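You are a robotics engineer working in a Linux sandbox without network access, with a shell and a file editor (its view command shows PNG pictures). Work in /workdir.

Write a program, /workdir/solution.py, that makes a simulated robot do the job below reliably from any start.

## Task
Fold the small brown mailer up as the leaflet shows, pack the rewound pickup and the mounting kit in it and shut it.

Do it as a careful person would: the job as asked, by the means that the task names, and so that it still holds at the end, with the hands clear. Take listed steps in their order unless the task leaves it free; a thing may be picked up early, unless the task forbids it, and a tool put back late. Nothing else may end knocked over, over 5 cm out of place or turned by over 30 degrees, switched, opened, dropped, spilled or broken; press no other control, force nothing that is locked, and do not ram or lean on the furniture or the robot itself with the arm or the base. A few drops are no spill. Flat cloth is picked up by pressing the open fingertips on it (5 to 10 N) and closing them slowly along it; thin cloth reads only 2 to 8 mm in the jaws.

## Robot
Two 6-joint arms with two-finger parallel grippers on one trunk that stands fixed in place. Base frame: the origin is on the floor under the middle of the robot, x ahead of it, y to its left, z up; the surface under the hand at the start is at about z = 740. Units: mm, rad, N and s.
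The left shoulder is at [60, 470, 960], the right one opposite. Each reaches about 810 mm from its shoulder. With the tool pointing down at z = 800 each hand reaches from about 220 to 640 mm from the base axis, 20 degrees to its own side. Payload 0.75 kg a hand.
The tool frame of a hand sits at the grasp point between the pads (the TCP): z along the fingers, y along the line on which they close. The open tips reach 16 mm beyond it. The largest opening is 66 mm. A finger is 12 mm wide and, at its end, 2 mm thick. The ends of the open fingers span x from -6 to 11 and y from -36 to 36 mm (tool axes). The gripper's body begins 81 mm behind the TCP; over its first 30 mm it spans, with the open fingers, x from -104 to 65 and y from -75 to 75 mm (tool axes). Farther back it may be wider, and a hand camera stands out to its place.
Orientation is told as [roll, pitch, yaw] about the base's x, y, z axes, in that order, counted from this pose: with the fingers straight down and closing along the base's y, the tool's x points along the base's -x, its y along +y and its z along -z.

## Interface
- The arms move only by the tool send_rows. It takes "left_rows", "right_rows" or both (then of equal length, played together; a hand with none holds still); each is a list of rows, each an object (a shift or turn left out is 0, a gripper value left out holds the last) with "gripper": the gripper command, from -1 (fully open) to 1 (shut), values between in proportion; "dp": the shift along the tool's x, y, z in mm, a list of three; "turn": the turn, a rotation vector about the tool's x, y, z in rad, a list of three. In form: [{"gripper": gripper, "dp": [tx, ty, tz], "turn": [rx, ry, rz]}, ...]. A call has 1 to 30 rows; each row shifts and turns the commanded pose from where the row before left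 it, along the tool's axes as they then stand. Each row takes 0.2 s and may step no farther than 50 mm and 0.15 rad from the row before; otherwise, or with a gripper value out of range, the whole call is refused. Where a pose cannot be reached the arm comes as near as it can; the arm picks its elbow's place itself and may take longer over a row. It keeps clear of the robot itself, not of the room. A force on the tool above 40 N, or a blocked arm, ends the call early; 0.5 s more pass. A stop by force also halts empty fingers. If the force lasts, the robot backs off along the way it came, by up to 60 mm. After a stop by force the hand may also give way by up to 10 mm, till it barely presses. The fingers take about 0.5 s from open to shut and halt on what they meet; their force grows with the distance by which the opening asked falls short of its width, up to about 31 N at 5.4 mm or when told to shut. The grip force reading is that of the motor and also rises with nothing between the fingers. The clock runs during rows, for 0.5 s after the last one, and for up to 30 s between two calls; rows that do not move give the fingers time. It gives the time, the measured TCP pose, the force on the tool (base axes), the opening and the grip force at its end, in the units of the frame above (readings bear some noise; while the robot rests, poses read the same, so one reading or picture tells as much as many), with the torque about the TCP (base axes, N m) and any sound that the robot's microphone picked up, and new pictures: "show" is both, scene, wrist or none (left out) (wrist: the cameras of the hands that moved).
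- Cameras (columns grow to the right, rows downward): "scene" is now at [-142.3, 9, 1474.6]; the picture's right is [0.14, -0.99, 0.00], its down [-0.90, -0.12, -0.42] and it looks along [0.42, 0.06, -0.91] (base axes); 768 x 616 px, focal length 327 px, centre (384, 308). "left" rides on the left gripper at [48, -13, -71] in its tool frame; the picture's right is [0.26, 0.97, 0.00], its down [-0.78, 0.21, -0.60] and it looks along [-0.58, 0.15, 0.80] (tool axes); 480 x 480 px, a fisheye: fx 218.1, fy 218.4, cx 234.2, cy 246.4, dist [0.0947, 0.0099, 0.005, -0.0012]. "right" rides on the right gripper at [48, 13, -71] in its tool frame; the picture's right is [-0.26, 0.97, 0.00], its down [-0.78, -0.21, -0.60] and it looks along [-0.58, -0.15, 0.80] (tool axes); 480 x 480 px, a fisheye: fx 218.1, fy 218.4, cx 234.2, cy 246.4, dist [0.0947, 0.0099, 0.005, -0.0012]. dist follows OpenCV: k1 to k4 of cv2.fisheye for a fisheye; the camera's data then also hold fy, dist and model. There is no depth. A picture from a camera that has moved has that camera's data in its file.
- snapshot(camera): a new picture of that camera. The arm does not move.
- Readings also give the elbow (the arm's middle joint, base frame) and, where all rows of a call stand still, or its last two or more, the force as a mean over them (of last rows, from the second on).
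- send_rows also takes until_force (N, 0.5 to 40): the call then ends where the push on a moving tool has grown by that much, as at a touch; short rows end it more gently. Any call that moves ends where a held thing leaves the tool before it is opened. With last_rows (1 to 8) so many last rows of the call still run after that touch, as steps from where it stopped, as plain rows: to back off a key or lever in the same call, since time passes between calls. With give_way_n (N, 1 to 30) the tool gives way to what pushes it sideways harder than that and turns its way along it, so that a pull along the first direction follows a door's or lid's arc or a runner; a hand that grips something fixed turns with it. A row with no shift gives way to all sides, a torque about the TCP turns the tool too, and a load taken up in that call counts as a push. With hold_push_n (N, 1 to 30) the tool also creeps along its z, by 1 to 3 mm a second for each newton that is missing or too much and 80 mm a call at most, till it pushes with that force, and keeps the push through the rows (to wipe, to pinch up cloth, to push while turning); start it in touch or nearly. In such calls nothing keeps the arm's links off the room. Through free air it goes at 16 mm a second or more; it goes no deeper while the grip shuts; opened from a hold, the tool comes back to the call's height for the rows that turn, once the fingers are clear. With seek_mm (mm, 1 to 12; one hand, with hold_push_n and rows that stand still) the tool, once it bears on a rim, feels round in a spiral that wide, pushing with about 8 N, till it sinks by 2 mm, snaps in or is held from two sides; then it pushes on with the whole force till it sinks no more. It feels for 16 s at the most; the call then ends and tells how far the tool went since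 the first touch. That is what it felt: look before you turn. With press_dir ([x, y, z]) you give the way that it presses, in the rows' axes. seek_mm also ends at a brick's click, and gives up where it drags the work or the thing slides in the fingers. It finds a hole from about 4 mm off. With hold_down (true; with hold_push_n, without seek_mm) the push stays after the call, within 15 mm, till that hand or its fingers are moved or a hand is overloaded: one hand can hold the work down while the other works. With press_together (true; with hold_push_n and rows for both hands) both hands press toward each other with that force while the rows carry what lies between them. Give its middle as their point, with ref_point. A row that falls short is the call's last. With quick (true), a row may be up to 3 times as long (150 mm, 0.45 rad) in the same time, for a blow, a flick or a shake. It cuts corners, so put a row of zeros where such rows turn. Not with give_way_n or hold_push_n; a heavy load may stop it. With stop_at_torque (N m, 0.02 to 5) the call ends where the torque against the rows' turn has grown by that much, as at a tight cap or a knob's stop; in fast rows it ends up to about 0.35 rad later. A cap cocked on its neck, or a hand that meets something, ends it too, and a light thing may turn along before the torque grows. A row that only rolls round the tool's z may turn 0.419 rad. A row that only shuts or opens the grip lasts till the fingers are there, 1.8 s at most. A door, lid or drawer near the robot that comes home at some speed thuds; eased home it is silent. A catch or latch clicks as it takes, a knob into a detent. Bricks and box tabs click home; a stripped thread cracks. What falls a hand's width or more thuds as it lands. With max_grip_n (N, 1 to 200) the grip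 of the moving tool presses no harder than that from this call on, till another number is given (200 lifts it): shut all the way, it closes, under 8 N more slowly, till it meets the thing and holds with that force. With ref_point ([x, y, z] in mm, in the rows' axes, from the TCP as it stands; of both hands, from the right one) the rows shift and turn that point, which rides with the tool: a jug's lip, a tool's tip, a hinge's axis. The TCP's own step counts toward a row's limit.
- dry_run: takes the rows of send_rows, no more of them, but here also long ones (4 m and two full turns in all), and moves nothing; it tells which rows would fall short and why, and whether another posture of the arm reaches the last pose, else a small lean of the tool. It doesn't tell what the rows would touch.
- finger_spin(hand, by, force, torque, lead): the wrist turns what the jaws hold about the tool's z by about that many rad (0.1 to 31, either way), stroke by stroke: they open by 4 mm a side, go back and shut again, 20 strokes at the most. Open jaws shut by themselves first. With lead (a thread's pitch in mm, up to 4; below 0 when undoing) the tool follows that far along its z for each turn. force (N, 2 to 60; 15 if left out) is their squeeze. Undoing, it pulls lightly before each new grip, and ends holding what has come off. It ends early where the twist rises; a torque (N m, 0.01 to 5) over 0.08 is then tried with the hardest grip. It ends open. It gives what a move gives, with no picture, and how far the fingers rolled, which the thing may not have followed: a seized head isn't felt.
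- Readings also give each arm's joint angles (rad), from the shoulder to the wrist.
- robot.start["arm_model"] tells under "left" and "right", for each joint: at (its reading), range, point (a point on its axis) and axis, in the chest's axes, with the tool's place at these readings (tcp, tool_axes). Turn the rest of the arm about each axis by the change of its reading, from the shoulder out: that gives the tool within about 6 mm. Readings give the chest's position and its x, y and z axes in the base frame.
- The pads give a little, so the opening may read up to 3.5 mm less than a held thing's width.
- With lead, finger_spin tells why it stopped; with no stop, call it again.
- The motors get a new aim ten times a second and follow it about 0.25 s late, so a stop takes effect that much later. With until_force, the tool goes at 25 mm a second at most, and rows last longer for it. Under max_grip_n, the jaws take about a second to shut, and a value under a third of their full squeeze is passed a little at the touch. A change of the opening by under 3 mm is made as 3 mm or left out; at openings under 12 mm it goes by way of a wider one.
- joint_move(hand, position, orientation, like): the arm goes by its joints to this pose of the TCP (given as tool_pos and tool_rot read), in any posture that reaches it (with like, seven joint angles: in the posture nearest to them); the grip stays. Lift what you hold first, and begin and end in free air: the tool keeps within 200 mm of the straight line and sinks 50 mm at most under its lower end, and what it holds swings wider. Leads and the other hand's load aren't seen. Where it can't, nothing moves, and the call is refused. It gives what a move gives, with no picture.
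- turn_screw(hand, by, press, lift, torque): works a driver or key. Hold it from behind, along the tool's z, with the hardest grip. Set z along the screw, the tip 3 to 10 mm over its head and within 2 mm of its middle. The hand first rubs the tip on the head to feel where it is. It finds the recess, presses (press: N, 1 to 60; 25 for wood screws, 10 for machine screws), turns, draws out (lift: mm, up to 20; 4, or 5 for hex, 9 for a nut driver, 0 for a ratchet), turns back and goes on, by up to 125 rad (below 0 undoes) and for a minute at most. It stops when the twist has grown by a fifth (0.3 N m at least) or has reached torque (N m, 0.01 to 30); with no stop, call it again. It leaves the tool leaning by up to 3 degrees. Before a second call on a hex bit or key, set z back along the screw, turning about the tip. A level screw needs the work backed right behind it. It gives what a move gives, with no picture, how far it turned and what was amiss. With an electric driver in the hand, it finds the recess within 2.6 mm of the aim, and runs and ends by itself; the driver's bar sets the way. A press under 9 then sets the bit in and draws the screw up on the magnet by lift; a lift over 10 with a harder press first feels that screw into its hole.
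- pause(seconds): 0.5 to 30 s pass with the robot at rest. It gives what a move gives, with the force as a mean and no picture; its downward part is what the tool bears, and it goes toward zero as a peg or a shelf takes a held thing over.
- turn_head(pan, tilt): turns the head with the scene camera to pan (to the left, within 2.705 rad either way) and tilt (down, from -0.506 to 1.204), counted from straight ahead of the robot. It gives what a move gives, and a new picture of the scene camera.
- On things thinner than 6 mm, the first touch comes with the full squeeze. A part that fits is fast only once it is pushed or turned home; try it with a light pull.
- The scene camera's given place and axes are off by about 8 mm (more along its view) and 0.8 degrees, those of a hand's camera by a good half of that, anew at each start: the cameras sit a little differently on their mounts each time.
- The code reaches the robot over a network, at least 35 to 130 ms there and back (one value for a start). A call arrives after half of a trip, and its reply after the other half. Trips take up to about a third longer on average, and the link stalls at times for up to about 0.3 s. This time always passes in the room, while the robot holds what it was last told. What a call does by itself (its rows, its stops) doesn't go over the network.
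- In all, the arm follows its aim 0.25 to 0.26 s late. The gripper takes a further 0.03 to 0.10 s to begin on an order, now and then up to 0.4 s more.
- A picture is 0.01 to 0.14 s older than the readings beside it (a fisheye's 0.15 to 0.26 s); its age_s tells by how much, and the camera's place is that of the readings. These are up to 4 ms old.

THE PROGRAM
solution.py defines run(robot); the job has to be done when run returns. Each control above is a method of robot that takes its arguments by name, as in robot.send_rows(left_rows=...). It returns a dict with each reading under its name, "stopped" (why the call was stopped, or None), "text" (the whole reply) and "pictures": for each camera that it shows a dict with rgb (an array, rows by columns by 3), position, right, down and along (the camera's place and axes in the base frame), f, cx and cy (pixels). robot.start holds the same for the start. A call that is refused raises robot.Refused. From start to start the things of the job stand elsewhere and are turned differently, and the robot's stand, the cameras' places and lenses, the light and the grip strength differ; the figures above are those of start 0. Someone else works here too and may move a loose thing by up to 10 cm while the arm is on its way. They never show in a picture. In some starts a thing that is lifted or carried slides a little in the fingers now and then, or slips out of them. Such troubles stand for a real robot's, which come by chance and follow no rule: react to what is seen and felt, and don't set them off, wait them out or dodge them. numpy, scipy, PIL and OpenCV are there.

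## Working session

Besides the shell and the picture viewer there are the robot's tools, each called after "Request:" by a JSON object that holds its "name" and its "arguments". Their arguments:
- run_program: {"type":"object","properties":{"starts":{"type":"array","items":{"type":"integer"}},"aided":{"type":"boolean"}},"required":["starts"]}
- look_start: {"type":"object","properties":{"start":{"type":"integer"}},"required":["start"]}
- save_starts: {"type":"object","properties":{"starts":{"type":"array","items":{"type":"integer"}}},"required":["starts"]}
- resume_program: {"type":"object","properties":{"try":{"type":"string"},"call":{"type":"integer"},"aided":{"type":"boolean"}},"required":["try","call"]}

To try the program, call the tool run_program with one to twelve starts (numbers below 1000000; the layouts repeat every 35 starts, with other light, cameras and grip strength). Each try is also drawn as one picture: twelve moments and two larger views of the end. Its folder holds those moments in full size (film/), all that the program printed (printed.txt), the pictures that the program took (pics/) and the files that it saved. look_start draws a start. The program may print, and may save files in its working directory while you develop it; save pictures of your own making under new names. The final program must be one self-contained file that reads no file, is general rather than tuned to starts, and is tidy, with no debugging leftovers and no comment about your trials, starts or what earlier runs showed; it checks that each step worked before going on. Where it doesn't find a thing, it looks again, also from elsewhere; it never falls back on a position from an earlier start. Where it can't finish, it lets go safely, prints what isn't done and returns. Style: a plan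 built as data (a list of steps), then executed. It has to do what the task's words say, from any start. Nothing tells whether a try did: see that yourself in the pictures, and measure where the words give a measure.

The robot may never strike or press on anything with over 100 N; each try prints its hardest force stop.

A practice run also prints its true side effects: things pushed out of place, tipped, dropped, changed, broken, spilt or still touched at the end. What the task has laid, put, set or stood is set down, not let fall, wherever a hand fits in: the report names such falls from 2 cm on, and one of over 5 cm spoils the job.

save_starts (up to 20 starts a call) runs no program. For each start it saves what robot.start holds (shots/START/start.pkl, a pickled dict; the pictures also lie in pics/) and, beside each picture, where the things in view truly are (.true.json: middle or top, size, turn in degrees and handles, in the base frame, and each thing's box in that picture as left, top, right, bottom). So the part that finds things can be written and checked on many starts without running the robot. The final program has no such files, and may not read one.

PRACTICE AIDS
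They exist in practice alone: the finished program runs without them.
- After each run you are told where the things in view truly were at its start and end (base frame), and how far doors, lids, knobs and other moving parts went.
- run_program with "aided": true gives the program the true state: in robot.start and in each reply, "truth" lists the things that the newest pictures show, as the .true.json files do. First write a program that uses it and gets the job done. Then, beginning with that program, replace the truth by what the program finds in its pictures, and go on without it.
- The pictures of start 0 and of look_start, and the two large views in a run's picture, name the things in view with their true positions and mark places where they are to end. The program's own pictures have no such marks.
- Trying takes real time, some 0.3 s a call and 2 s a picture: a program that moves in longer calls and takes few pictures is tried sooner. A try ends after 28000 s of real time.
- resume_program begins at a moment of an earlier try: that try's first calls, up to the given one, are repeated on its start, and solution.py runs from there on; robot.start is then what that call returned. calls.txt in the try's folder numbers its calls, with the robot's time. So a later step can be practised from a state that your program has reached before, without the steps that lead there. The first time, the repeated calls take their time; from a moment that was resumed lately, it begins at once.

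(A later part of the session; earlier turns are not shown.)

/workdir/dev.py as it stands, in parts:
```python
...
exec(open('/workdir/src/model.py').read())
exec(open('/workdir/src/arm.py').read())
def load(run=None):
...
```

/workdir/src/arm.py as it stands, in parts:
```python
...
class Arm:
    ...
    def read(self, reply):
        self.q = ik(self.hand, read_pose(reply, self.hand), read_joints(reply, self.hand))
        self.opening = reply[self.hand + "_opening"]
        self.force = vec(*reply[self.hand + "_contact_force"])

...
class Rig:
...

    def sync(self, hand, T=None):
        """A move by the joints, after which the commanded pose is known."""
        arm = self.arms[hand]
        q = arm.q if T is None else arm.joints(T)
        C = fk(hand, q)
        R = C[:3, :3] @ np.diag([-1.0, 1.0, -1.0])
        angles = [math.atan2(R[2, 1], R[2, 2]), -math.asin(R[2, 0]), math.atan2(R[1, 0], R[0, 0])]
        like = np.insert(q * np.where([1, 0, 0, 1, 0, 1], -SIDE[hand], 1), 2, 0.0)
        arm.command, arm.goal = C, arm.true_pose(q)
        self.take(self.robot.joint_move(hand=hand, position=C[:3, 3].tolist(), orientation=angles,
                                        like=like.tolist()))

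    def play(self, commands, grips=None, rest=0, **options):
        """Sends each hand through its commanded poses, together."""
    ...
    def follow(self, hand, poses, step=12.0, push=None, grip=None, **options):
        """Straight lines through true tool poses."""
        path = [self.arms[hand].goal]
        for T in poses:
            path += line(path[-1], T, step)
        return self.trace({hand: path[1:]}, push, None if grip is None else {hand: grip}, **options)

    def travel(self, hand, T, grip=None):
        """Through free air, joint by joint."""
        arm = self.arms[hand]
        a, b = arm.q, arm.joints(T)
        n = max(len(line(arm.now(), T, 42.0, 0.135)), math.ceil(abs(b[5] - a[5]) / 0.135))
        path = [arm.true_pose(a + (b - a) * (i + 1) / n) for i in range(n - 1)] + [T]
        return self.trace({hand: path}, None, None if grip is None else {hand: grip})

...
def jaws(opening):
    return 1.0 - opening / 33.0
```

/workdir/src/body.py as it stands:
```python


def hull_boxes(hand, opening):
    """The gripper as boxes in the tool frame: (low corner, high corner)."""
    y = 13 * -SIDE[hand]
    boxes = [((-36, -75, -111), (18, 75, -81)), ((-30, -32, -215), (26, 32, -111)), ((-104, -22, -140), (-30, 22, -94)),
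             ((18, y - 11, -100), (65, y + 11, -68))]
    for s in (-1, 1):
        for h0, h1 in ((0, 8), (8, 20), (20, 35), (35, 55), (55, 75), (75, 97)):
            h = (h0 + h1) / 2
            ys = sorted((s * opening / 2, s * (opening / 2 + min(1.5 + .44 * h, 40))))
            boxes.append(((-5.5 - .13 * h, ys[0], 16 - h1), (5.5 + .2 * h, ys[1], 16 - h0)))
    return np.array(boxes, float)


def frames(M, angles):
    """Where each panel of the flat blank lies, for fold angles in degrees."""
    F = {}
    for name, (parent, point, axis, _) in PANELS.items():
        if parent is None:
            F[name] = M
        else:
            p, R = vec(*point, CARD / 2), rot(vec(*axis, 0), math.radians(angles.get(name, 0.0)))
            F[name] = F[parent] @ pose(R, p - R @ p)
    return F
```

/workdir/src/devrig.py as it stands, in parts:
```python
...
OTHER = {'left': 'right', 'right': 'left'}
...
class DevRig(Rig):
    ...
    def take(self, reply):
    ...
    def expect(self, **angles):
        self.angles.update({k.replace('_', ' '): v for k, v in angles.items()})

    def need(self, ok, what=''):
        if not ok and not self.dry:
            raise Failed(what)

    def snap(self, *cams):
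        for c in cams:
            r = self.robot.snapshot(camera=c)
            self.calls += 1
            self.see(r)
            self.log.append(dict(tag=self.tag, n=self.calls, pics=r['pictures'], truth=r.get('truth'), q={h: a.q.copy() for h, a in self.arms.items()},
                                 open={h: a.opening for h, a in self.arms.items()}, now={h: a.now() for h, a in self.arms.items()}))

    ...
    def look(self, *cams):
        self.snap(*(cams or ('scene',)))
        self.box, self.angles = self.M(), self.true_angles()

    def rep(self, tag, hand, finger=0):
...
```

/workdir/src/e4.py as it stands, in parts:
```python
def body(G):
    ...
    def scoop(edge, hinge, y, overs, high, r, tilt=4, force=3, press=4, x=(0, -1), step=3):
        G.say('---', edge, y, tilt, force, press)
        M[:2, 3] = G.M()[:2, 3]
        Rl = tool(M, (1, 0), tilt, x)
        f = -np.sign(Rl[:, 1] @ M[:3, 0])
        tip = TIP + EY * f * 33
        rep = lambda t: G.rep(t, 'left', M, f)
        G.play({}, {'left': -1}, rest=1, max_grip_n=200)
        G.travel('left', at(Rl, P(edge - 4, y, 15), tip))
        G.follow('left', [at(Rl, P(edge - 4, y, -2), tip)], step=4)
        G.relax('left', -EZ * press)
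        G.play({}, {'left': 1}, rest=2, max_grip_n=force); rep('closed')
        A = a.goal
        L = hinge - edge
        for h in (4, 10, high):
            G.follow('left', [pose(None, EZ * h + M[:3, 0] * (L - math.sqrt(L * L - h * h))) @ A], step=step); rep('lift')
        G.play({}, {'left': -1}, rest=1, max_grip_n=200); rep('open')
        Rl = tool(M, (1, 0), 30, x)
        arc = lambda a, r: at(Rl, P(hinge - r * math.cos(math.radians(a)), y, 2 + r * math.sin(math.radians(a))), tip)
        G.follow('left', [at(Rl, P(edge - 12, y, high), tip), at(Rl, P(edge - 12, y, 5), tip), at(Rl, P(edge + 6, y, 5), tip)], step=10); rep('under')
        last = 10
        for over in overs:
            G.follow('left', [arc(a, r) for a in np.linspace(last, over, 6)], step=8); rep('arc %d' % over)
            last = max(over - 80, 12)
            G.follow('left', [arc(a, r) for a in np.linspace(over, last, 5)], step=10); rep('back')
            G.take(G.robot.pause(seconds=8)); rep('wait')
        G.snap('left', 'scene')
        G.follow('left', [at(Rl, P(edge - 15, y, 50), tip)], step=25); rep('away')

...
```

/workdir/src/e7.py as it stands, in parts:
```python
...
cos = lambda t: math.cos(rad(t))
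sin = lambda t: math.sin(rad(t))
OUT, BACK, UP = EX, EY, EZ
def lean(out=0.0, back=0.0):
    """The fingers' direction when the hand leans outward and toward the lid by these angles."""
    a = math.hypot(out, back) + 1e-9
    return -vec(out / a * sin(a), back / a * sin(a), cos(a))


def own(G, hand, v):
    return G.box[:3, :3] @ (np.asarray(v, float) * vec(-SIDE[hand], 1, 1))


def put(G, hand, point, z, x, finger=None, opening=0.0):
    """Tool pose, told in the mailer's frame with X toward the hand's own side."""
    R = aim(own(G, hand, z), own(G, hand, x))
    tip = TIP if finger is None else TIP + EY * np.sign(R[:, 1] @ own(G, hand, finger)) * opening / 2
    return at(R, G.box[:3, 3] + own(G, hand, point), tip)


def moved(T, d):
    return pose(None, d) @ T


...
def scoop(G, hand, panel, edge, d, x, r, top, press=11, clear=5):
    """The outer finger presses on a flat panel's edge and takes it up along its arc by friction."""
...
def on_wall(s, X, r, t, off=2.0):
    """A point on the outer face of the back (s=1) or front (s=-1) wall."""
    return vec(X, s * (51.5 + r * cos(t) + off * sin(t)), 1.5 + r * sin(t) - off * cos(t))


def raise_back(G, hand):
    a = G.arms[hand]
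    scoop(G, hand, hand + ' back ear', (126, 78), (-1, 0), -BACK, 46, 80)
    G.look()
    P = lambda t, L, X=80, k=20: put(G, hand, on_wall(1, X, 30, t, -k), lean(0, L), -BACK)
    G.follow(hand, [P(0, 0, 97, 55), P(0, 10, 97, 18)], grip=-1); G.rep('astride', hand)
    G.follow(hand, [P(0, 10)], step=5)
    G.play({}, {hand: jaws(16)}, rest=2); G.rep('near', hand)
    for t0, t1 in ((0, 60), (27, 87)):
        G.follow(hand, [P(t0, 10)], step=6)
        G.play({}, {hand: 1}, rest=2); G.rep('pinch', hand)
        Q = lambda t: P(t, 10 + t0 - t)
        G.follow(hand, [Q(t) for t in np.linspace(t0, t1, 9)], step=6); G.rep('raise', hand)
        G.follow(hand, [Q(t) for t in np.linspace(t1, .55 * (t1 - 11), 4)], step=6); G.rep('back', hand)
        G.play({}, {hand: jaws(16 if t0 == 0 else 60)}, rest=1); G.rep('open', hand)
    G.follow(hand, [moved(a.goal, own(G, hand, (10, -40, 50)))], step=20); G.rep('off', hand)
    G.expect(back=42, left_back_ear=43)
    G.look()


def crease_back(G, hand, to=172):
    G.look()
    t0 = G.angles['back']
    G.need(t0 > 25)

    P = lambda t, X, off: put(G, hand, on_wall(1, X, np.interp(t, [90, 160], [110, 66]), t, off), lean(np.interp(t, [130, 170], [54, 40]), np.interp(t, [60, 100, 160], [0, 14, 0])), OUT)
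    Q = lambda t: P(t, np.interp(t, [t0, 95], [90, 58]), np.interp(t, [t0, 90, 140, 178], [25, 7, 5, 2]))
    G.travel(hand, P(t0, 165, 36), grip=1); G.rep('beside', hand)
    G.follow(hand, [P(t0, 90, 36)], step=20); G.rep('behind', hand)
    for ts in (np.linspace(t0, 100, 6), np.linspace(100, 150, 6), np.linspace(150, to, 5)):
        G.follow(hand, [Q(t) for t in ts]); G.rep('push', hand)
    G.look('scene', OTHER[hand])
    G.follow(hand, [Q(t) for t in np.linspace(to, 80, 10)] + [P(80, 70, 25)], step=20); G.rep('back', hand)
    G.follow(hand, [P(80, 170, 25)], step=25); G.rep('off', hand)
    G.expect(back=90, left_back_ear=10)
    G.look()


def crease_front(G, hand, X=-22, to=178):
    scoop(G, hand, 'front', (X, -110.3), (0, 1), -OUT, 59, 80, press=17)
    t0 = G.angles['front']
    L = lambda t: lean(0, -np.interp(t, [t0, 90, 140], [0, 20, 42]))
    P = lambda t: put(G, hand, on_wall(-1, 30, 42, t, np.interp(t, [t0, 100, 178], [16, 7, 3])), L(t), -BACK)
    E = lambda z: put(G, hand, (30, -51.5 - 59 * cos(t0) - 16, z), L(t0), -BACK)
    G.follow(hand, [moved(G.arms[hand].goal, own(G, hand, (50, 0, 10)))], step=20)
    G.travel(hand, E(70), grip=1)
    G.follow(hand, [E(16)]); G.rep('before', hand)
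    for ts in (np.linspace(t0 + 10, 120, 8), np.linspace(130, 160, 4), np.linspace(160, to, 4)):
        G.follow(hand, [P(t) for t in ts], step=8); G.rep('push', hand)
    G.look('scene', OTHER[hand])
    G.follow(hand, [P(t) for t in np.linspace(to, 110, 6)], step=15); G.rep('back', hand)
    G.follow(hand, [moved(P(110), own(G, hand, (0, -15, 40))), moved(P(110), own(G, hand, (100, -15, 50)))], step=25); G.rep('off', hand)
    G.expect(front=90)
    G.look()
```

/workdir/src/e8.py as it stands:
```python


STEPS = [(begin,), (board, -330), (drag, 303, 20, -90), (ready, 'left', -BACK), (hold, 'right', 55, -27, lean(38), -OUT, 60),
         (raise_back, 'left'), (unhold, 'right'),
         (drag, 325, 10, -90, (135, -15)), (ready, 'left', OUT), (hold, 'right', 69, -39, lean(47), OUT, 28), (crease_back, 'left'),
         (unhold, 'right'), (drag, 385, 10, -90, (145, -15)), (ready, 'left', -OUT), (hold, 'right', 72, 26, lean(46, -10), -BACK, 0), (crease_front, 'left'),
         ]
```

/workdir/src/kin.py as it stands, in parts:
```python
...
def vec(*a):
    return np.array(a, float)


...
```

Request:
{"name": "resume_program", "arguments": {"try": "021_start7", "call": 26, "aided": true}}

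```text
start 7: the program ran to its end; ended at 175 s after 59 calls; force stops 0; side effects: parcel goods was pushed out of place; pickup mailer is still touched; pickup mailer front is still touched; picture: runs/029_start7/film.png
truly, at the start (base frame, mm): small brown mailer middle [302.0, 68.0, 741.0], turned -88.0 degrees; rewound pickup middle [410.0, -174.0, 756.0], turned 130.0 degrees; small brown mailer inside top [306.0, 68.0, 743.0], turned -88.0 degrees; mounting kit middle [347.0, -226.0, 756.0], turned 130.0 degrees; small brown mailer back wall middle [383.0, 71.0, 741.0], turned to -0.0 degrees (shut 90.0, open 0.0); small brown mailer left back ear middle [378.0, 173.0, 741.0], turned to 0.0 degrees (shut 90.0, open 0.0); small brown mailer left outer wall middle [298.0, 181.0, 741.0], turned to -0.0 degrees (shut 90.0, open 0.0); small brown mailer front wall middle [222.0, 65.0, 741.0], turned to 0.0 degrees (shut 90.0, open 0.0); small brown mailer left wall top middle [297.0, 214.0, 741.0], turned to -0.0 degrees (shut 90.0, open 0.0); small brown mailer left front ear middle [219.0, 168.0, 741.0], turned to -0.0 degrees (shut 90.0, open 0.0); small brown mailer lid middle [463.0, 74.0, 741.0], turned to -0.0 degrees (shut 90.0, open 0.0); small brown mailer right back ear middle [385.0, -31.0, 741.0], turned to 0.0 degrees (shut 90.0, open 0.0); small brown mailer left lid wing middle [459.0, 167.0, 741.0], turned to 0.0 degrees (shut 90.0, open 0.0); small brown mailer left inner wall middle [296.0, 246.0, 741.0], turned to -0.0 degrees (shut 90.0, open 0.0); small brown mailer right outer wall middle [306.0, -45.0, 741.0], turned to -0.0 degrees (shut 90.0, open 0.0); small brown mailer right front ear middle [226.0, -37.0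, 741.0], turned to -0.0 degrees (shut 90.0, open 0.0)
truly, at the end (base frame, mm): small brown mailer middle [305.0, 23.0, 741.0], turned -92.0 degrees; rewound pickup middle [412.0, -306.0, 756.0], turned 126.0 degrees; small brown mailer inside top [309.0, 22.0, 743.0], turned -92.0 degrees; mounting kit middle [346.0, -354.0, 756.0], turned 126.0 degrees; small brown mailer right outer wall middle [301.0, -90.0, 742.0], turned to 0.0 degrees (shut 90.0, open 0.0); small brown mailer left back ear middle [388.0, 122.0, 748.0], turned to 15.9 degrees (shut 90.0, open 0.0); small brown mailer right front ear middle [222.0, -77.0, 742.0], turned to 0.1 degrees (shut 90.0, open 0.0); small brown mailer right wall top middle [300.0, -123.0, 742.0], turned to -0.0 degrees (shut 90.0, open 0.0); small brown mailer back wall middle [386.0, 20.0, 741.0], turned to -0.0 degrees (shut 90.0, open 0.0); small brown mailer front wall middle [224.0, 25.0, 741.0], turned to 0.0 degrees (shut 90.0, open 0.0); small brown mailer left lid wing middle [468.0, 111.0, 742.0], turned to 0.0 degrees (shut 90.0, open 0.0); small brown mailer left outer wall middle [309.0, 136.0, 742.0], turned to 0.0 degrees (shut 90.0, open 0.0); small brown mailer lid middle [465.0, 17.0, 742.0], turned to 0.1 degrees (shut 90.0, open 0.0); small brown mailer right back ear middle [381.0, -82.0, 742.0], turned to 0.1 degrees (shut 90.0, open 0.0); small brown mailer right inner wall middle [299.0, -155.0, 742.0], turned to -0.0 degrees (shut 90.0, open 0.0); small brown mailer left wall top middle [310.0, 168.0, 742.0], turned to -0.0 degrees (shut 90.0, open 0.0)
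truly, parts that move: small brown mailer back wall turns from 90 (shut) to 0 (open) degrees: -0 at the start, -0.3 to -0 on the way, -0 at the end; small brown mailer left back ear turns from 90 (shut) to 0 (open) degrees: 0 at the start, 0 to 90.1 on the way, 15.9 at the end; small brown mailer left outer wall turns from 90 (shut) to 0 (open) degrees: -0 at the start, -0 to -0 on the way, 0 at the end; small brown mailer front wall turns from 90 (shut) to 0 (open) degrees: 0 at the start, 0 to 0.1 on the way, 0 at the end; small brown mailer left wall top turns from 90 (shut) to 0 (open) degrees: -0 at the start, -0 to -0 on the way, -0 at the end; small brown mailer left front ear turns from 90 (shut) to 0 (open) degrees: -0 at the start, -0 to -0 on the way, 0 at the end; small brown mailer lid turns from 90 (shut) to 0 (open) degrees: -0 at the start, -0 to 0.2 on the way, 0.1 at the end; small brown mailer right back ear turns from 90 (shut) to 0 (open) degrees: 0 at the start, 0 to 0.1 on the way, 0.1 at the end
```

```bash
cd /workdir && ./o 220
```

```text
-- 5 dwell ['left'] from call 26 t 34.5
 30 down    l at -132 76 -1 err -0 -0 -0 F -3 -4 2 op 66/0 |  | 305 25 -92  back/-0
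      pushed back 7 6 7 6 5 4 3 4 3 5
 42 lifted  l at -93 76 44 err -1 2 4 F -13 -12 7 op 42/1 | lbe=73 | 307 23 -93  lbe/+0
 43 let go  l at -95 74 73 err -1 0 1 F 0 -1 -7 op 42/0 | lbe=35 | 307 23 -93  
0: 89.2>43.7 0: 89.4>45.9 0: 89.5>47.6 0: 89.6>48.8 3: 89.6>51.1 10: 89.9>52.1 30: 90.1>52.3 0: 89.1>52.3 later 52.3
back to 51.9 0 rest 51.8
back to 33.7 0 rest 41.5
back to 10.3 0 rest 27.1
back to 1.4 10 rest 15.9
```

```bash
cd /workdir
python3 - <<'E'
s=open('src/e7.py').read()
a=s.index("        G.play({}, {hand: jaws(16 if t0 == 0 else 60)}"); b=s.index("def crease_front")
s=s[:a]+'''        G.play({}, {hand: jaws(16 if t0 == 0 else 66)}, rest=1); G.rep('open', hand)
    G.follow(hand, [P(36, -28, 100, 28), P(36, -28, 128, 20), P(36, -28, 145, 0), P(36, -28, 148, -14)], step=8, rest=10); G.rep('wiped', hand)
    G.follow(hand, [P(36, -28, 148, 10), P(36, -28, 170, 50)], step=20); G.rep('off', hand)
    G.expect(back=36, left_back_ear=10)
    G.look()


def crease_back(G, hand, to=148):
    G.look()
    t0 = G.angles['back']
    G.need(t0 > 25)
    P = lambda t, X, off: put(G, hand, on_wall(1, X, np.interp(t, [55, 105], [110, 50]), t, off),
                              lean(np.interp(t, [60, 90, 150], [54, 46, 40]), np.interp(t, [55, 90, 120, 160], [0, 26, 20, 0])), OUT)
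    Q = lambda t: P(t, np.interp(t, [t0, 75], [88, 52]), np.interp(t, [t0, 75, 110], [25, 6, 3]))
    G.travel(hand, P(t0, 165, 38), grip=1); G.rep('beside', hand)
    G.follow(hand, [P(t0, 90, 38)], step=20); G.rep('behind', hand)
    for ts in (np.linspace(t0, 75, 5), np.linspace(75, 110, 5), np.linspace(110, to, 5)):
        G.follow(hand, [Q(t) for t in ts], step=8); G.rep('push', hand)
    G.take(G.robot.pause(seconds=8))
    G.follow(hand, [Q(t) for t in np.linspace(to, 90, 6)] + [P(90, 55, 25)], step=12); G.rep('back', hand)
    G.follow(hand, [P(90, 170, 25)], step=25); G.rep('off', hand)
    G.expect(back=88)
    G.look()


'''+s[b:]
s=s.replace("def crease_front(G, hand, X=-22, to=178)","def crease_front(G, hand, X=-20, to=148)")
s=s.replace("for ts in (np.linspace(t0 + 10, 120, 8), np.linspace(130, 160, 4), np.linspace(160, to, 4)):","for ts in (np.linspace(t0 + 10, 110, 8), np.linspace(110, to, 5)):")
s=s.replace("    G.look('scene', OTHER[hand])\n    G.follow(hand, [P(t) for t in np.linspace(to, 110, 6)]","    G.take(G.robot.pause(seconds=8))\n    G.follow(hand, [P(t) for t in np.linspace(to, 110, 6)]")
s=s.replace("[16, 7, 3]","[16, 6, 3]")
open('src/e7.py','w').write(s)
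E
./mk -r 021 26 kin.py cam.py model.py body.py arm.py devrig.py e7.py e8.py && ./dry | grep -v board
```

```text
Traceback (most recent call last):
  File "/workdir/./dry", line 33, in <module>
    Dry(types.SimpleNamespace(start=start)).steps(STEPS)
    ~~~~~~~~~~~~~~~~~~~~~~~~~~~~~~~~~~~~~~~~~~~~~^^^^^^^
  File "solution.py", line 597, in steps
  File "solution.py", line 775, in crease_back
AttributeError: 'types.SimpleNamespace' object has no attribute 'pause'
```

```bash
cd /workdir && sed -i 's/G.take(G.robot.pause(seconds=8))/G.wait(8)/' src/e7.py && python3 - <<'E'
s=open('/workdir/src/arm.py').read()
s=s.replace("    def sync(self","    def wait(self, seconds):\n        self.take(self.robot.pause(seconds=seconds))\n\n    def sync(self")
open('/workdir/src/arm.py','w').write(s)
s=open('/workdir/dry').read()
s=s.replace("    def snap(","    def wait(self, s): pass\n    def snap(")
open('/workdir/dry','w').write(s)
E
./mk -r 021 26 kin.py cam.py model.py body.py arm.py devrig.py e7.py e8.py && ./dry | grep -v board
```

```text
-- 12 drag   drag:684 l:lw/cam 0 r:rw/cam 0
-- 15 crease_front   scoop:731 l:HAND 18
-- 15 crease_front   scoop:736 l:HAND 22
```

Request:
{"name": "resume_program", "arguments": {"try": "021_start7", "call": 26, "aided": true}}

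```text
start 7: the program ran to its end; ended at 115 s after 53 calls; force stops 0; side effects: parcel goods was pushed out of place; pickup mailer is still touched; pickup mailer front is still touched; picture: runs/030_start7/film.png
truly, at the start (base frame, mm): small brown mailer middle [302.0, 68.0, 741.0], turned -88.0 degrees; rewound pickup middle [410.0, -174.0, 756.0], turned 130.0 degrees; small brown mailer inside top [306.0, 68.0, 743.0], turned -88.0 degrees; mounting kit middle [347.0, -226.0, 756.0], turned 130.0 degrees; small brown mailer back wall middle [383.0, 71.0, 741.0], turned to -0.0 degrees (shut 90.0, open 0.0); small brown mailer left back ear middle [378.0, 173.0, 741.0], turned to 0.0 degrees (shut 90.0, open 0.0); small brown mailer left outer wall middle [298.0, 181.0, 741.0], turned to -0.0 degrees (shut 90.0, open 0.0); small brown mailer front wall middle [222.0, 65.0, 741.0], turned to 0.0 degrees (shut 90.0, open 0.0); small brown mailer left wall top middle [297.0, 214.0, 741.0], turned to -0.0 degrees (shut 90.0, open 0.0); small brown mailer left front ear middle [219.0, 168.0, 741.0], turned to -0.0 degrees (shut 90.0, open 0.0); small brown mailer lid middle [463.0, 74.0, 741.0], turned to -0.0 degrees (shut 90.0, open 0.0); small brown mailer right back ear middle [385.0, -31.0, 741.0], turned to 0.0 degrees (shut 90.0, open 0.0); small brown mailer left lid wing middle [459.0, 167.0, 741.0], turned to 0.0 degrees (shut 90.0, open 0.0); small brown mailer left inner wall middle [296.0, 246.0, 741.0], turned to -0.0 degrees (shut 90.0, open 0.0); small brown mailer right outer wall middle [306.0, -45.0, 741.0], turned to -0.0 degrees (shut 90.0, open 0.0); small brown mailer right front ear middle [226.0, -37.0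, 741.0], turned to -0.0 degrees (shut 90.0, open 0.0)
truly, at the end (base frame, mm): small brown mailer middle [319.0, 12.0, 742.0], turned -91.0 degrees; rewound pickup middle [412.0, -306.0, 756.0], turned 126.0 degrees; small brown mailer inside top [323.0, 12.0, 743.0], turned -91.0 degrees; mounting kit middle [346.0, -354.0, 756.0], turned 126.0 degrees; small brown mailer right outer wall middle [318.0, -101.0, 741.0], turned to 0.0 degrees (shut 90.0, open 0.0); small brown mailer right front ear middle [238.0, -89.0, 742.0], turned to 0.1 degrees (shut 90.0, open 0.0); small brown mailer right wall top middle [317.0, -134.0, 742.0], turned to 0.3 degrees (shut 90.0, open 0.0); small brown mailer front wall middle [239.0, 13.0, 742.0], turned to 0.0 degrees (shut 90.0, open 0.0); small brown mailer right inner wall middle [317.0, -166.0, 742.0], turned to -0.0 degrees (shut 90.0, open 0.0); small brown mailer right back ear middle [396.0, -92.0, 750.0], turned to 0.0 degrees (shut 90.0, open 0.0); small brown mailer left inner wall middle [322.0, 190.0, 742.0], turned to 0.0 degrees (shut 90.0, open 0.0); small brown mailer back wall middle [399.0, 11.0, 750.0], turned to 16.9 degrees (shut 90.0, open 0.0); small brown mailer left wall top middle [321.0, 158.0, 742.0], turned to 0.4 degrees (shut 90.0, open 0.0); small brown mailer left outer wall middle [321.0, 125.0, 742.0], turned to -0.0 degrees (shut 90.0, open 0.0); small brown mailer left back ear middle [398.0, 113.0, 755.0], turned to 14.1 degrees (shut 90.0, open 0.0); small brown mailer left front ear middle [241.0, 116.0, 742.0], turned to 0.0 degrees (shut 90.0, open 0.0)
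truly, parts that move: small brown mailer back wall turns from 90 (shut) to 0 (open) degrees: -0 at the start, -0 to 80.2 on the way, 16.9 at the end; small brown mailer left back ear turns from 90 (shut) to 0 (open) degrees: 0 at the start, -0.5 to 89.7 on the way, 14.1 at the end; small brown mailer left outer wall turns from 90 (shut) to 0 (open) degrees: -0 at the start, -0 to -0 on the way, -0 at the end; small brown mailer front wall turns from 90 (shut) to 0 (open) degrees: 0 at the start, 0 to 0 on the way, 0 at the end; small brown mailer left wall top turns from 90 (shut) to 0 (open) degrees: -0 at the start, -0 to 0.4 on the way, 0.4 at the end; small brown mailer left front ear turns from 90 (shut) to 0 (open) degrees: -0 at the start, -0 to -0 on the way, 0 at the end; small brown mailer lid turns from 90 (shut) to 0 (open) degrees: -0 at the start, -0 to -0 on the way, 0 at the end; small brown mailer right back ear turns from 90 (shut) to 0 (open) degrees: 0 at the start, 0 to 0 on the way, 0 at the end
```

```bash
cd /workdir && ./o 170 | tail -n +14
```

```text
 58 back    l at -79 62 37 err 1 0 1 F -9 -9 3 op 2/31 | back=36 | 306 23 -93  lbe/+2
 59 open    l at -80 62 37 err 1 1 0 F -4 -5 3 op 66/0 | lbe=52 | 306 23 -93  
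 60 wiped   l at -145 84 8 err 3 -0 1 F -6 -8 7 op 66/0 | back=6 lbe=-0 | 306 22 -93  lbe/-0
 61 off     l at -170 46 58 err 1 -0 -2 F 6 7 -8 op 66/0 | back=16 lbe=14 | 306 22 -93  
-- 6 unhold ['right'] from call 62 t 86.6
-- 7 drag [325, 10, -90, (135, -15)] from call 63 t 88.5
 68 drag    l at -135 -14 3 err -3 -4 -0 F -12 -14 19 op 0/22 |  | 318 12 -91  lo/+0 lt/-0
-- 8 ready ['left', v] from call 70 t 97.7
-- 9 hold ['right', 69, -39, v, v, 28] from call 71 t 103.3
 75 hold    r at 69 -37 9 err 3 2 -1 F -10 5 20 op 28/1 |  | 319 12 -91  
-- 10 crease_back ['left'] from call 75 t 114.5
FAILED 
```

```bash
cd /workdir
python3 - <<'E'
s=open('src/e7.py').read()
a=s.index("def raise_back"); b=s.index("def crease_front")
s=s[:a]+'''def ear_grip(G, hand, t, phi, b, deep=17, s=1):
    """Tool pose astride an ear folded by phi on a wall raised by t; b turns the fingers toward the wall's top."""
    u, inward = vec(0, s * cos(t), sin(t)), vec(0, -s * sin(t), cos(t))
    e = OUT * cos(phi) + inward * sin(phi)
    w = e * cos(b) + u * sin(b)
    return put(G, hand, vec(80, s * 51.5, 1.5) + e * 33 + u * 30 - w * deep, -w, e * sin(b) - u * cos(b))


def raise_back(G, hand, to=138):
    a = G.arms[hand]
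    scoop(G, hand, hand + ' back ear', (126, 78), (-1, 0), -BACK, 46, 75)
    G.look()
    P = lambda t, phi=90, b=10, deep=17: ear_grip(G, hand, t, phi, b, deep)
    out = own(G, hand, OUT * 17)
    G.follow(hand, [moved(P(0, deep=-22), out), moved(P(0), out)], grip=-1); G.rep('astride', hand)
    G.follow(hand, [P(0)], step=5)
    G.play({}, {hand: 1}, rest=3); G.rep('pinch', hand)
    G.follow(hand, [P(t) for t in np.linspace(0, 60, 7)], step=6, rest=10); G.rep('raise', hand)
    G.follow(hand, [P(t) for t in (45, 27)], step=6); G.rep('back', hand)
    G.play({}, {hand: jaws(20)}, rest=1)
    G.follow(hand, [P(25, 90, 47)], step=6); G.rep('anew', hand)
    G.play({}, {hand: 1}, rest=2); G.rep('pinch', hand)
    Q = lambda t: P(t, np.interp(t, [50, 88], [90, 0]), 47)
    for ts in (np.linspace(25, 60, 5), np.linspace(62, 88, 8), np.linspace(95, to, 6)):
        G.follow(hand, [Q(t) for t in ts], step=6); G.rep('over', hand)
    G.wait(10)
    G.follow(hand, [P(t, 0, 47) for t in np.linspace(to, 86, 5)], step=6); G.rep('back', hand)
    G.play({}, {hand: jaws(40)}, rest=1); G.rep('open', hand)
    G.follow(hand, [moved(a.goal, own(G, hand, (70, 0, 25)))], step=20); G.rep('off', hand)
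    G.expect(back=85, left_back_ear=15)
    G.look()


'''+s[b:]
open('src/e7.py','w').write(s)
open('src/e8.py','w').write('''

STEPS = [(begin,), (board, -330), (drag, 308, 20, -90), (ready, 'left', -BACK), (hold, 'right', 71, -38, lean(48), OUT, 50),
         (raise_back, 'left'), (unhold, 'right'),
         (drag, 388, 10, -90, (145, -15)), (ready, 'left', -OUT), (hold, 'right', 72, 26, lean(46, -10), -BACK, 0), (crease_front, 'left'),
         ]
''')
E
./mk -r 021 23 kin.py cam.py model.py body.py arm.py devrig.py e7.py e8.py && ./dry 5 | grep -v board
```

```text
      down l q [-0.79  0.72  1.53 -0.04  0.9  -0.79] tip [-98.  78.   0.]
      lifted l q [-0.83  0.71  1.4  -0.03  1.05 -0.85] tip [-66.  78.  41.]
      let go l q [-0.83  0.65  1.39 -0.03  1.12 -0.85] tip [-70.  78.  73.]
      astride l q [-0.76  0.81  1.31 -0.1   1.22 -0.75] tip [-97.  79.  18.]
      pinch l q [-0.78  0.84  1.23 -0.1   1.26 -0.77] tip [-80.  79.  18.]
      raise l q [-1.2   0.65  1.91  1.43  0.86 -2.4 ] tip [-80.  51.  33.]
      back l q [-0.95  0.63  1.65  0.39  0.79 -1.25] tip [-80.  68.  28.]
      anew l q [-0.75  0.91  1.11 -0.23  1.48 -0.72] tip [-80.  58.  28.]
      pinch l q [-0.75  0.91  1.11 -0.23  1.48 -0.72] tip [-80.  58.  28.]
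      over l q [-0.85  0.51  1.89 -0.1   0.48 -0.46] tip [-89.  43.  27.]
      over l q [-0.57  0.6   2.   -1.39  0.7   2.17] tip [-101.   52.   19.]
-- 5 raise_back   raise_back:770 l:JOINT5 -3 l:TABLE -3 l:PLATE 23 l:JOINT3 -3
      over l q [-0.84  0.67  2.36 -3.04  0.99 -2.19] tip [-101.   38.   13.] TABLE-3 PLATE23
-- 5 raise_back   raise_back:772 l:TABLE -3 l:PLATE 23 l:JOINT3 -3 l:JOINT5 3
      back l q [-0.56  0.61  1.97 -1.34  0.72  2.11] tip [-101.   53.   19.]
      open l q [-0.56  0.61  1.97 -1.34  0.72  2.11] tip [-101.   53.   19.]
      off l q [-0.39  0.48  2.11 -1.23  0.81  2.16] tip [-171.   53.   44.]
-- 6 unhold   unhold:705 r:PLATE 25
-- 7 drag   drag:684 l:lw/cam 0 r:rw/cam 0
-- 10 crease_front   scoop:731 l:HAND 18
-- 10 crease_front   scoop:736 l:HAND 22
```

```bash
cd /workdir; ls; ls src; wc -l src/*
```

```text
__pycache__
an1.py
an2.py
an3.py
an4.py
an5.py
dev.py
dry
fits.pkl
flatfit.py
geo.py
mk
o
pics
pics.py
runs
sc.py
shots
solution.py
src
start0
v
arm.py
body.py
cam.py
devarm.py
devrig.py
e1.py
e2.py
e3.py
e4.py
e5.py
e6.py
e7.py
e8.py
e9.py
kin.py
model.py
  201 src/arm.py
   25 src/body.py
   39 src/cam.py
   54 src/devarm.py
  204 src/devrig.py
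   27 src/e1.py
   48 src/e2.py
   26 src/e3.py
   46 src/e4.py
   66 src/e5.py
   92 src/e6.py
  181 src/e7.py
    6 src/e8.py
   33 src/e9.py
  107 src/kin.py
   37 src/model.py
 1192 total
```

```bash
cd /workdir; cat src/kin.py src/cam.py src/model.py src/body.py
```

```text
import math
import numpy as np
import cv2

SIDE = {"left": 1.0, "right": -1.0}
UPPER = math.hypot(60.0, 300.0)
CRANK = math.atan2(60.0, 300.0)
FOREARM = 300.0
HAND = 199.8
LOW = np.array([-3.054, -1.815, 0.035, -3.054, -1.832, -3.054])
HIGH = np.array([3.054, 1.221, 3.106, 3.054, 2.199, 3.054])
EX, EY, EZ = np.eye(3)


def vec(*a):
    return np.array(a, float)


def unit(v):
    v = np.asarray(v, float)
    return v / (np.linalg.norm(v) + 1e-12)


def rot(axis, angle=1.0):
    return cv2.Rodrigues(np.asarray(axis, float) * angle)[0]


def rotvec(R):
    v = vec(R[2, 1] - R[1, 2], R[0, 2] - R[2, 0], R[1, 0] - R[0, 1]) / 2
    s, c = np.linalg.norm(v), (np.trace(R) - 1) / 2
    if s < 1e-6 and c < 0:
        return cv2.Rodrigues(R)[0].ravel()
    return v * (math.atan2(s, c) / s) if s > 1e-12 else v


def pose(R=None, p=None):
    T = np.eye(4)
    if R is not None:
        T[:3, :3] = R
    if p is not None:
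        T[:3, 3] = p
    return T


def inv(T):
    return pose(T[:3, :3].T, -T[:3, :3].T @ T[:3, 3])


def apply(T, p):
    return np.asarray(p, float) @ T[:3, :3].T + T[:3, 3]


def wrap(a):
    return (a + math.pi) % (2 * math.pi) - math.pi


def read_pose(reply, hand):
    r, p, y = reply[hand + "_tool_rot"]
    R = rot(EZ, y) @ rot(EY, p) @ rot(EX, r) @ np.diag([-1.0, 1.0, -1.0])
    return pose(R, reply[hand + "_tool_pos"])


def read_joints(reply, hand):
    q = np.delete(np.array(reply[hand + "_joint angles"], float), 2)
    q[[0, 3, 5]] *= -SIDE[hand]
    return q


def shoulder(hand):
    return vec(60.0, 470.0 * SIDE[hand], 960.0)


def chain(hand, q):
    """The tool's pose, and each joint's axis and a point on it."""
    R1 = rot(EZ, q[0])
    s = shoulder(hand)
    elbow = s + R1 @ vec(math.sin(q[1] + CRANK), 0, math.cos(q[1] + CRANK)) * UPPER
    R3 = R1 @ rot(EY, q[1] + q[2])
    wrist = elbow + R3[:, 2] * FOREARM
    R4 = R3 @ rot(EZ, q[3])
    R = R4 @ rot(EY, q[4]) @ rot(EZ, q[5])
    axes = np.array([EZ, R1[:, 1], R1[:, 1], R3[:, 2], R4[:, 1], R[:, 2]])
    return pose(R, wrist + R[:, 2] * HAND), axes, np.array([s, s, elbow, wrist, wrist, wrist])


def fk(hand, q):
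    return chain(hand, q)[0]


def jacobian(hand, q):
    T, axes, points = chain(hand, q)
    return np.vstack([np.cross(axes, T[:3, 3] - points).T, axes.T])


def ik(hand, T, near=None):
    """Joint angles for a tool pose, elbow up; they may lie outside the joints' ranges."""
    w = T[:3, 3] - T[:3, 2] * HAND - shoulder(hand)
    r, d = math.hypot(w[0], w[1]), np.linalg.norm(w)
    bend = math.acos(np.clip((d * d - UPPER ** 2 - FOREARM ** 2) / (2 * UPPER * FOREARM), -1, 1))
    lean = math.atan2(r, w[2]) - math.atan2(FOREARM * math.sin(bend), UPPER + FOREARM * math.cos(bend))
    q = np.zeros(6)
    q[:3] = math.atan2(w[1], w[0]), lean - CRANK, bend + CRANK
    M = (rot(EZ, q[0]) @ rot(EY, q[1] + q[2])).T @ T[:3, :3]
    q[3:] = math.atan2(M[1, 2], M[0, 2]), math.acos(np.clip(M[2, 2], -1, 1)), math.atan2(M[2, 1], -M[2, 0])
    if near is not None:
        q[5] = near[5] + wrap(q[5] - near[5])
    return q


class View:
    """A picture with its camera; T places the camera (x right, y down, z along)."""

    def __init__(self, pic):
        self.rgb = np.ascontiguousarray(pic["rgb"])
        U, _, Vt = np.linalg.svd(np.column_stack([pic["right"], pic["down"], pic["along"]]))
        self.T = pose(U @ Vt, pic["position"])
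        self.f = vec(pic["f"], pic.get("fy", pic["f"]))
        self.c = vec(pic["cx"], pic["cy"])
        self.dist = pic.get("dist")

    def pixels(self, P):
        """Pixels of points given in the camera's own frame."""
        P = np.asarray(P, float)
        if self.dist is None:
            return P[..., :2] / np.maximum(P[..., 2:], 1e-3) * self.f + self.c
        r = np.hypot(P[..., 0], P[..., 1]) + 1e-9
        a = np.minimum(np.arctan2(r, P[..., 2]), 1.6)
        k, s = self.dist, a * a
        a = a * (1 + s * (k[0] + s * (k[1] + s * (k[2] + s * k[3]))))
        return P[..., :2] * (a / r)[..., None] * self.f + self.c

    def project(self, P, T=None):
        return self.pixels(apply(inv(self.T if T is None else T), P))

    def rays(self, uv):
        """Unit rays through pixels, in the camera's own frame."""
        m = (np.asarray(uv, float) - self.c) / self.f
        r = np.linalg.norm(m, axis=-1) + 1e-9
        if self.dist is None:
            a = np.arctan(r)
        else:
            k, a = self.dist, r.copy()
            for _ in range(12):
                s = a * a
                a = r / (1 + s * (k[0] + s * (k[1] + s * (k[2] + s * k[3]))))
        return np.concatenate([m * (np.sin(a) / r)[..., None], np.cos(a)[..., None]], axis=-1)


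# The blank in its own frame: origin under the base's middle, X to the right, Y toward the lid.
CARD = 3.0


def mirrored(half):
    return half + [(-x, y) for x, y in half[::-1]]


def cut_out():
    """name: (parent, point on the crease, crease axis, outline)."""
    notch = [(10 * math.cos(a), -110.3 + 10 * math.sin(a)) for a in np.radians([0, 30, 60])]
    corner = [(47 + 19 * math.cos(a), 242.5 + 19 * math.sin(a)) for a in np.radians([0, 22, 45, 68, 90])]
    panels = {
        "base": (None, (0, 0), (1, 0), mirrored([(83.2, -51.5), (83.2, 51.5)])),
        "front": ("base", (0, -51.5), (-1, 0), mirrored(notch[::-1] + [(80, -110.3), (80, -51.5)])),
        "back": ("base", (0, 51.5), (1, 0), mirrored([(80, 51.5), (80, 110.4)])),
        "lid": ("back", (0, 110.4), (1, 0), mirrored([(72, 110.4), (72, 210.1)])),
        "tuck": ("lid", (0, 210.1), (1, 0), mirrored([(66, 210.1)] + corner)),
    }
    ear = [(80, 54.2), (122, 54.2), (126, 58), (126, 92), (102, 106.2), (80, 107.6)]
    wing = [(72, 113), (79, 113.6), (88, 118), (97, 124.5), (107, 135.5), (114, 145), (120.3, 155),
            (120.3, 185), (72, 202)]
    for side, s in (("left", -1), ("right", 1)):
        for name, parent, x, outline in (
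                ("outer", "base", 83.2, [(83.2, -52.3), (141.6, -52.3), (141.6, 52.3), (83.2, 52.3)]),
                ("top", side + " outer", 142.3, [(141.6, -48.3), (149, -48.3), (149, 48.3), (141.6, 48.3)]),
                ("inner", side + " top", 149, [(149, -48.3), (205.7, -45.3), (205.7, 45.3), (149, 48.3)]),
                ("back ear", "back", 80, ear),
                ("front ear", "front", 80, [(x, -y) for x, y in ear[::-1]]),
                ("wing", "lid", 72, wing)):
            panels[side + " " + name] = (parent, (s * x, 0), (0, -s), [(s * x, y) for x, y in outline[::s]])
    return panels


PANELS = cut_out()


def hull_boxes(hand, opening):
    """The gripper as boxes in the tool frame: (low corner, high corner)."""
    y = 13 * -SIDE[hand]
    boxes = [((-36, -75, -111), (18, 75, -81)), ((-30, -32, -215), (26, 32, -111)), ((-104, -22, -140), (-30, 22, -94)),
             ((18, y - 11, -100), (65, y + 11, -68))]
    for s in (-1, 1):
        for h0, h1 in ((0, 8), (8, 20), (20, 35), (35, 55), (55, 75), (75, 97)):
            h = (h0 + h1) / 2
            ys = sorted((s * opening / 2, s * (opening / 2 + min(1.5 + .44 * h, 40))))
            boxes.append(((-5.5 - .13 * h, ys[0], 16 - h1), (5.5 + .2 * h, ys[1], 16 - h0)))
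    return np.array(boxes, float)


def frames(M, angles):
    """Where each panel of the flat blank lies, for fold angles in degrees."""
    F = {}
    for name, (parent, point, axis, _) in PANELS.items():
        if parent is None:
            F[name] = M
        else:
            p, R = vec(*point, CARD / 2), rot(vec(*axis, 0), math.radians(angles.get(name, 0.0)))
            F[name] = F[parent] @ pose(R, p - R @ p)
    return F
```

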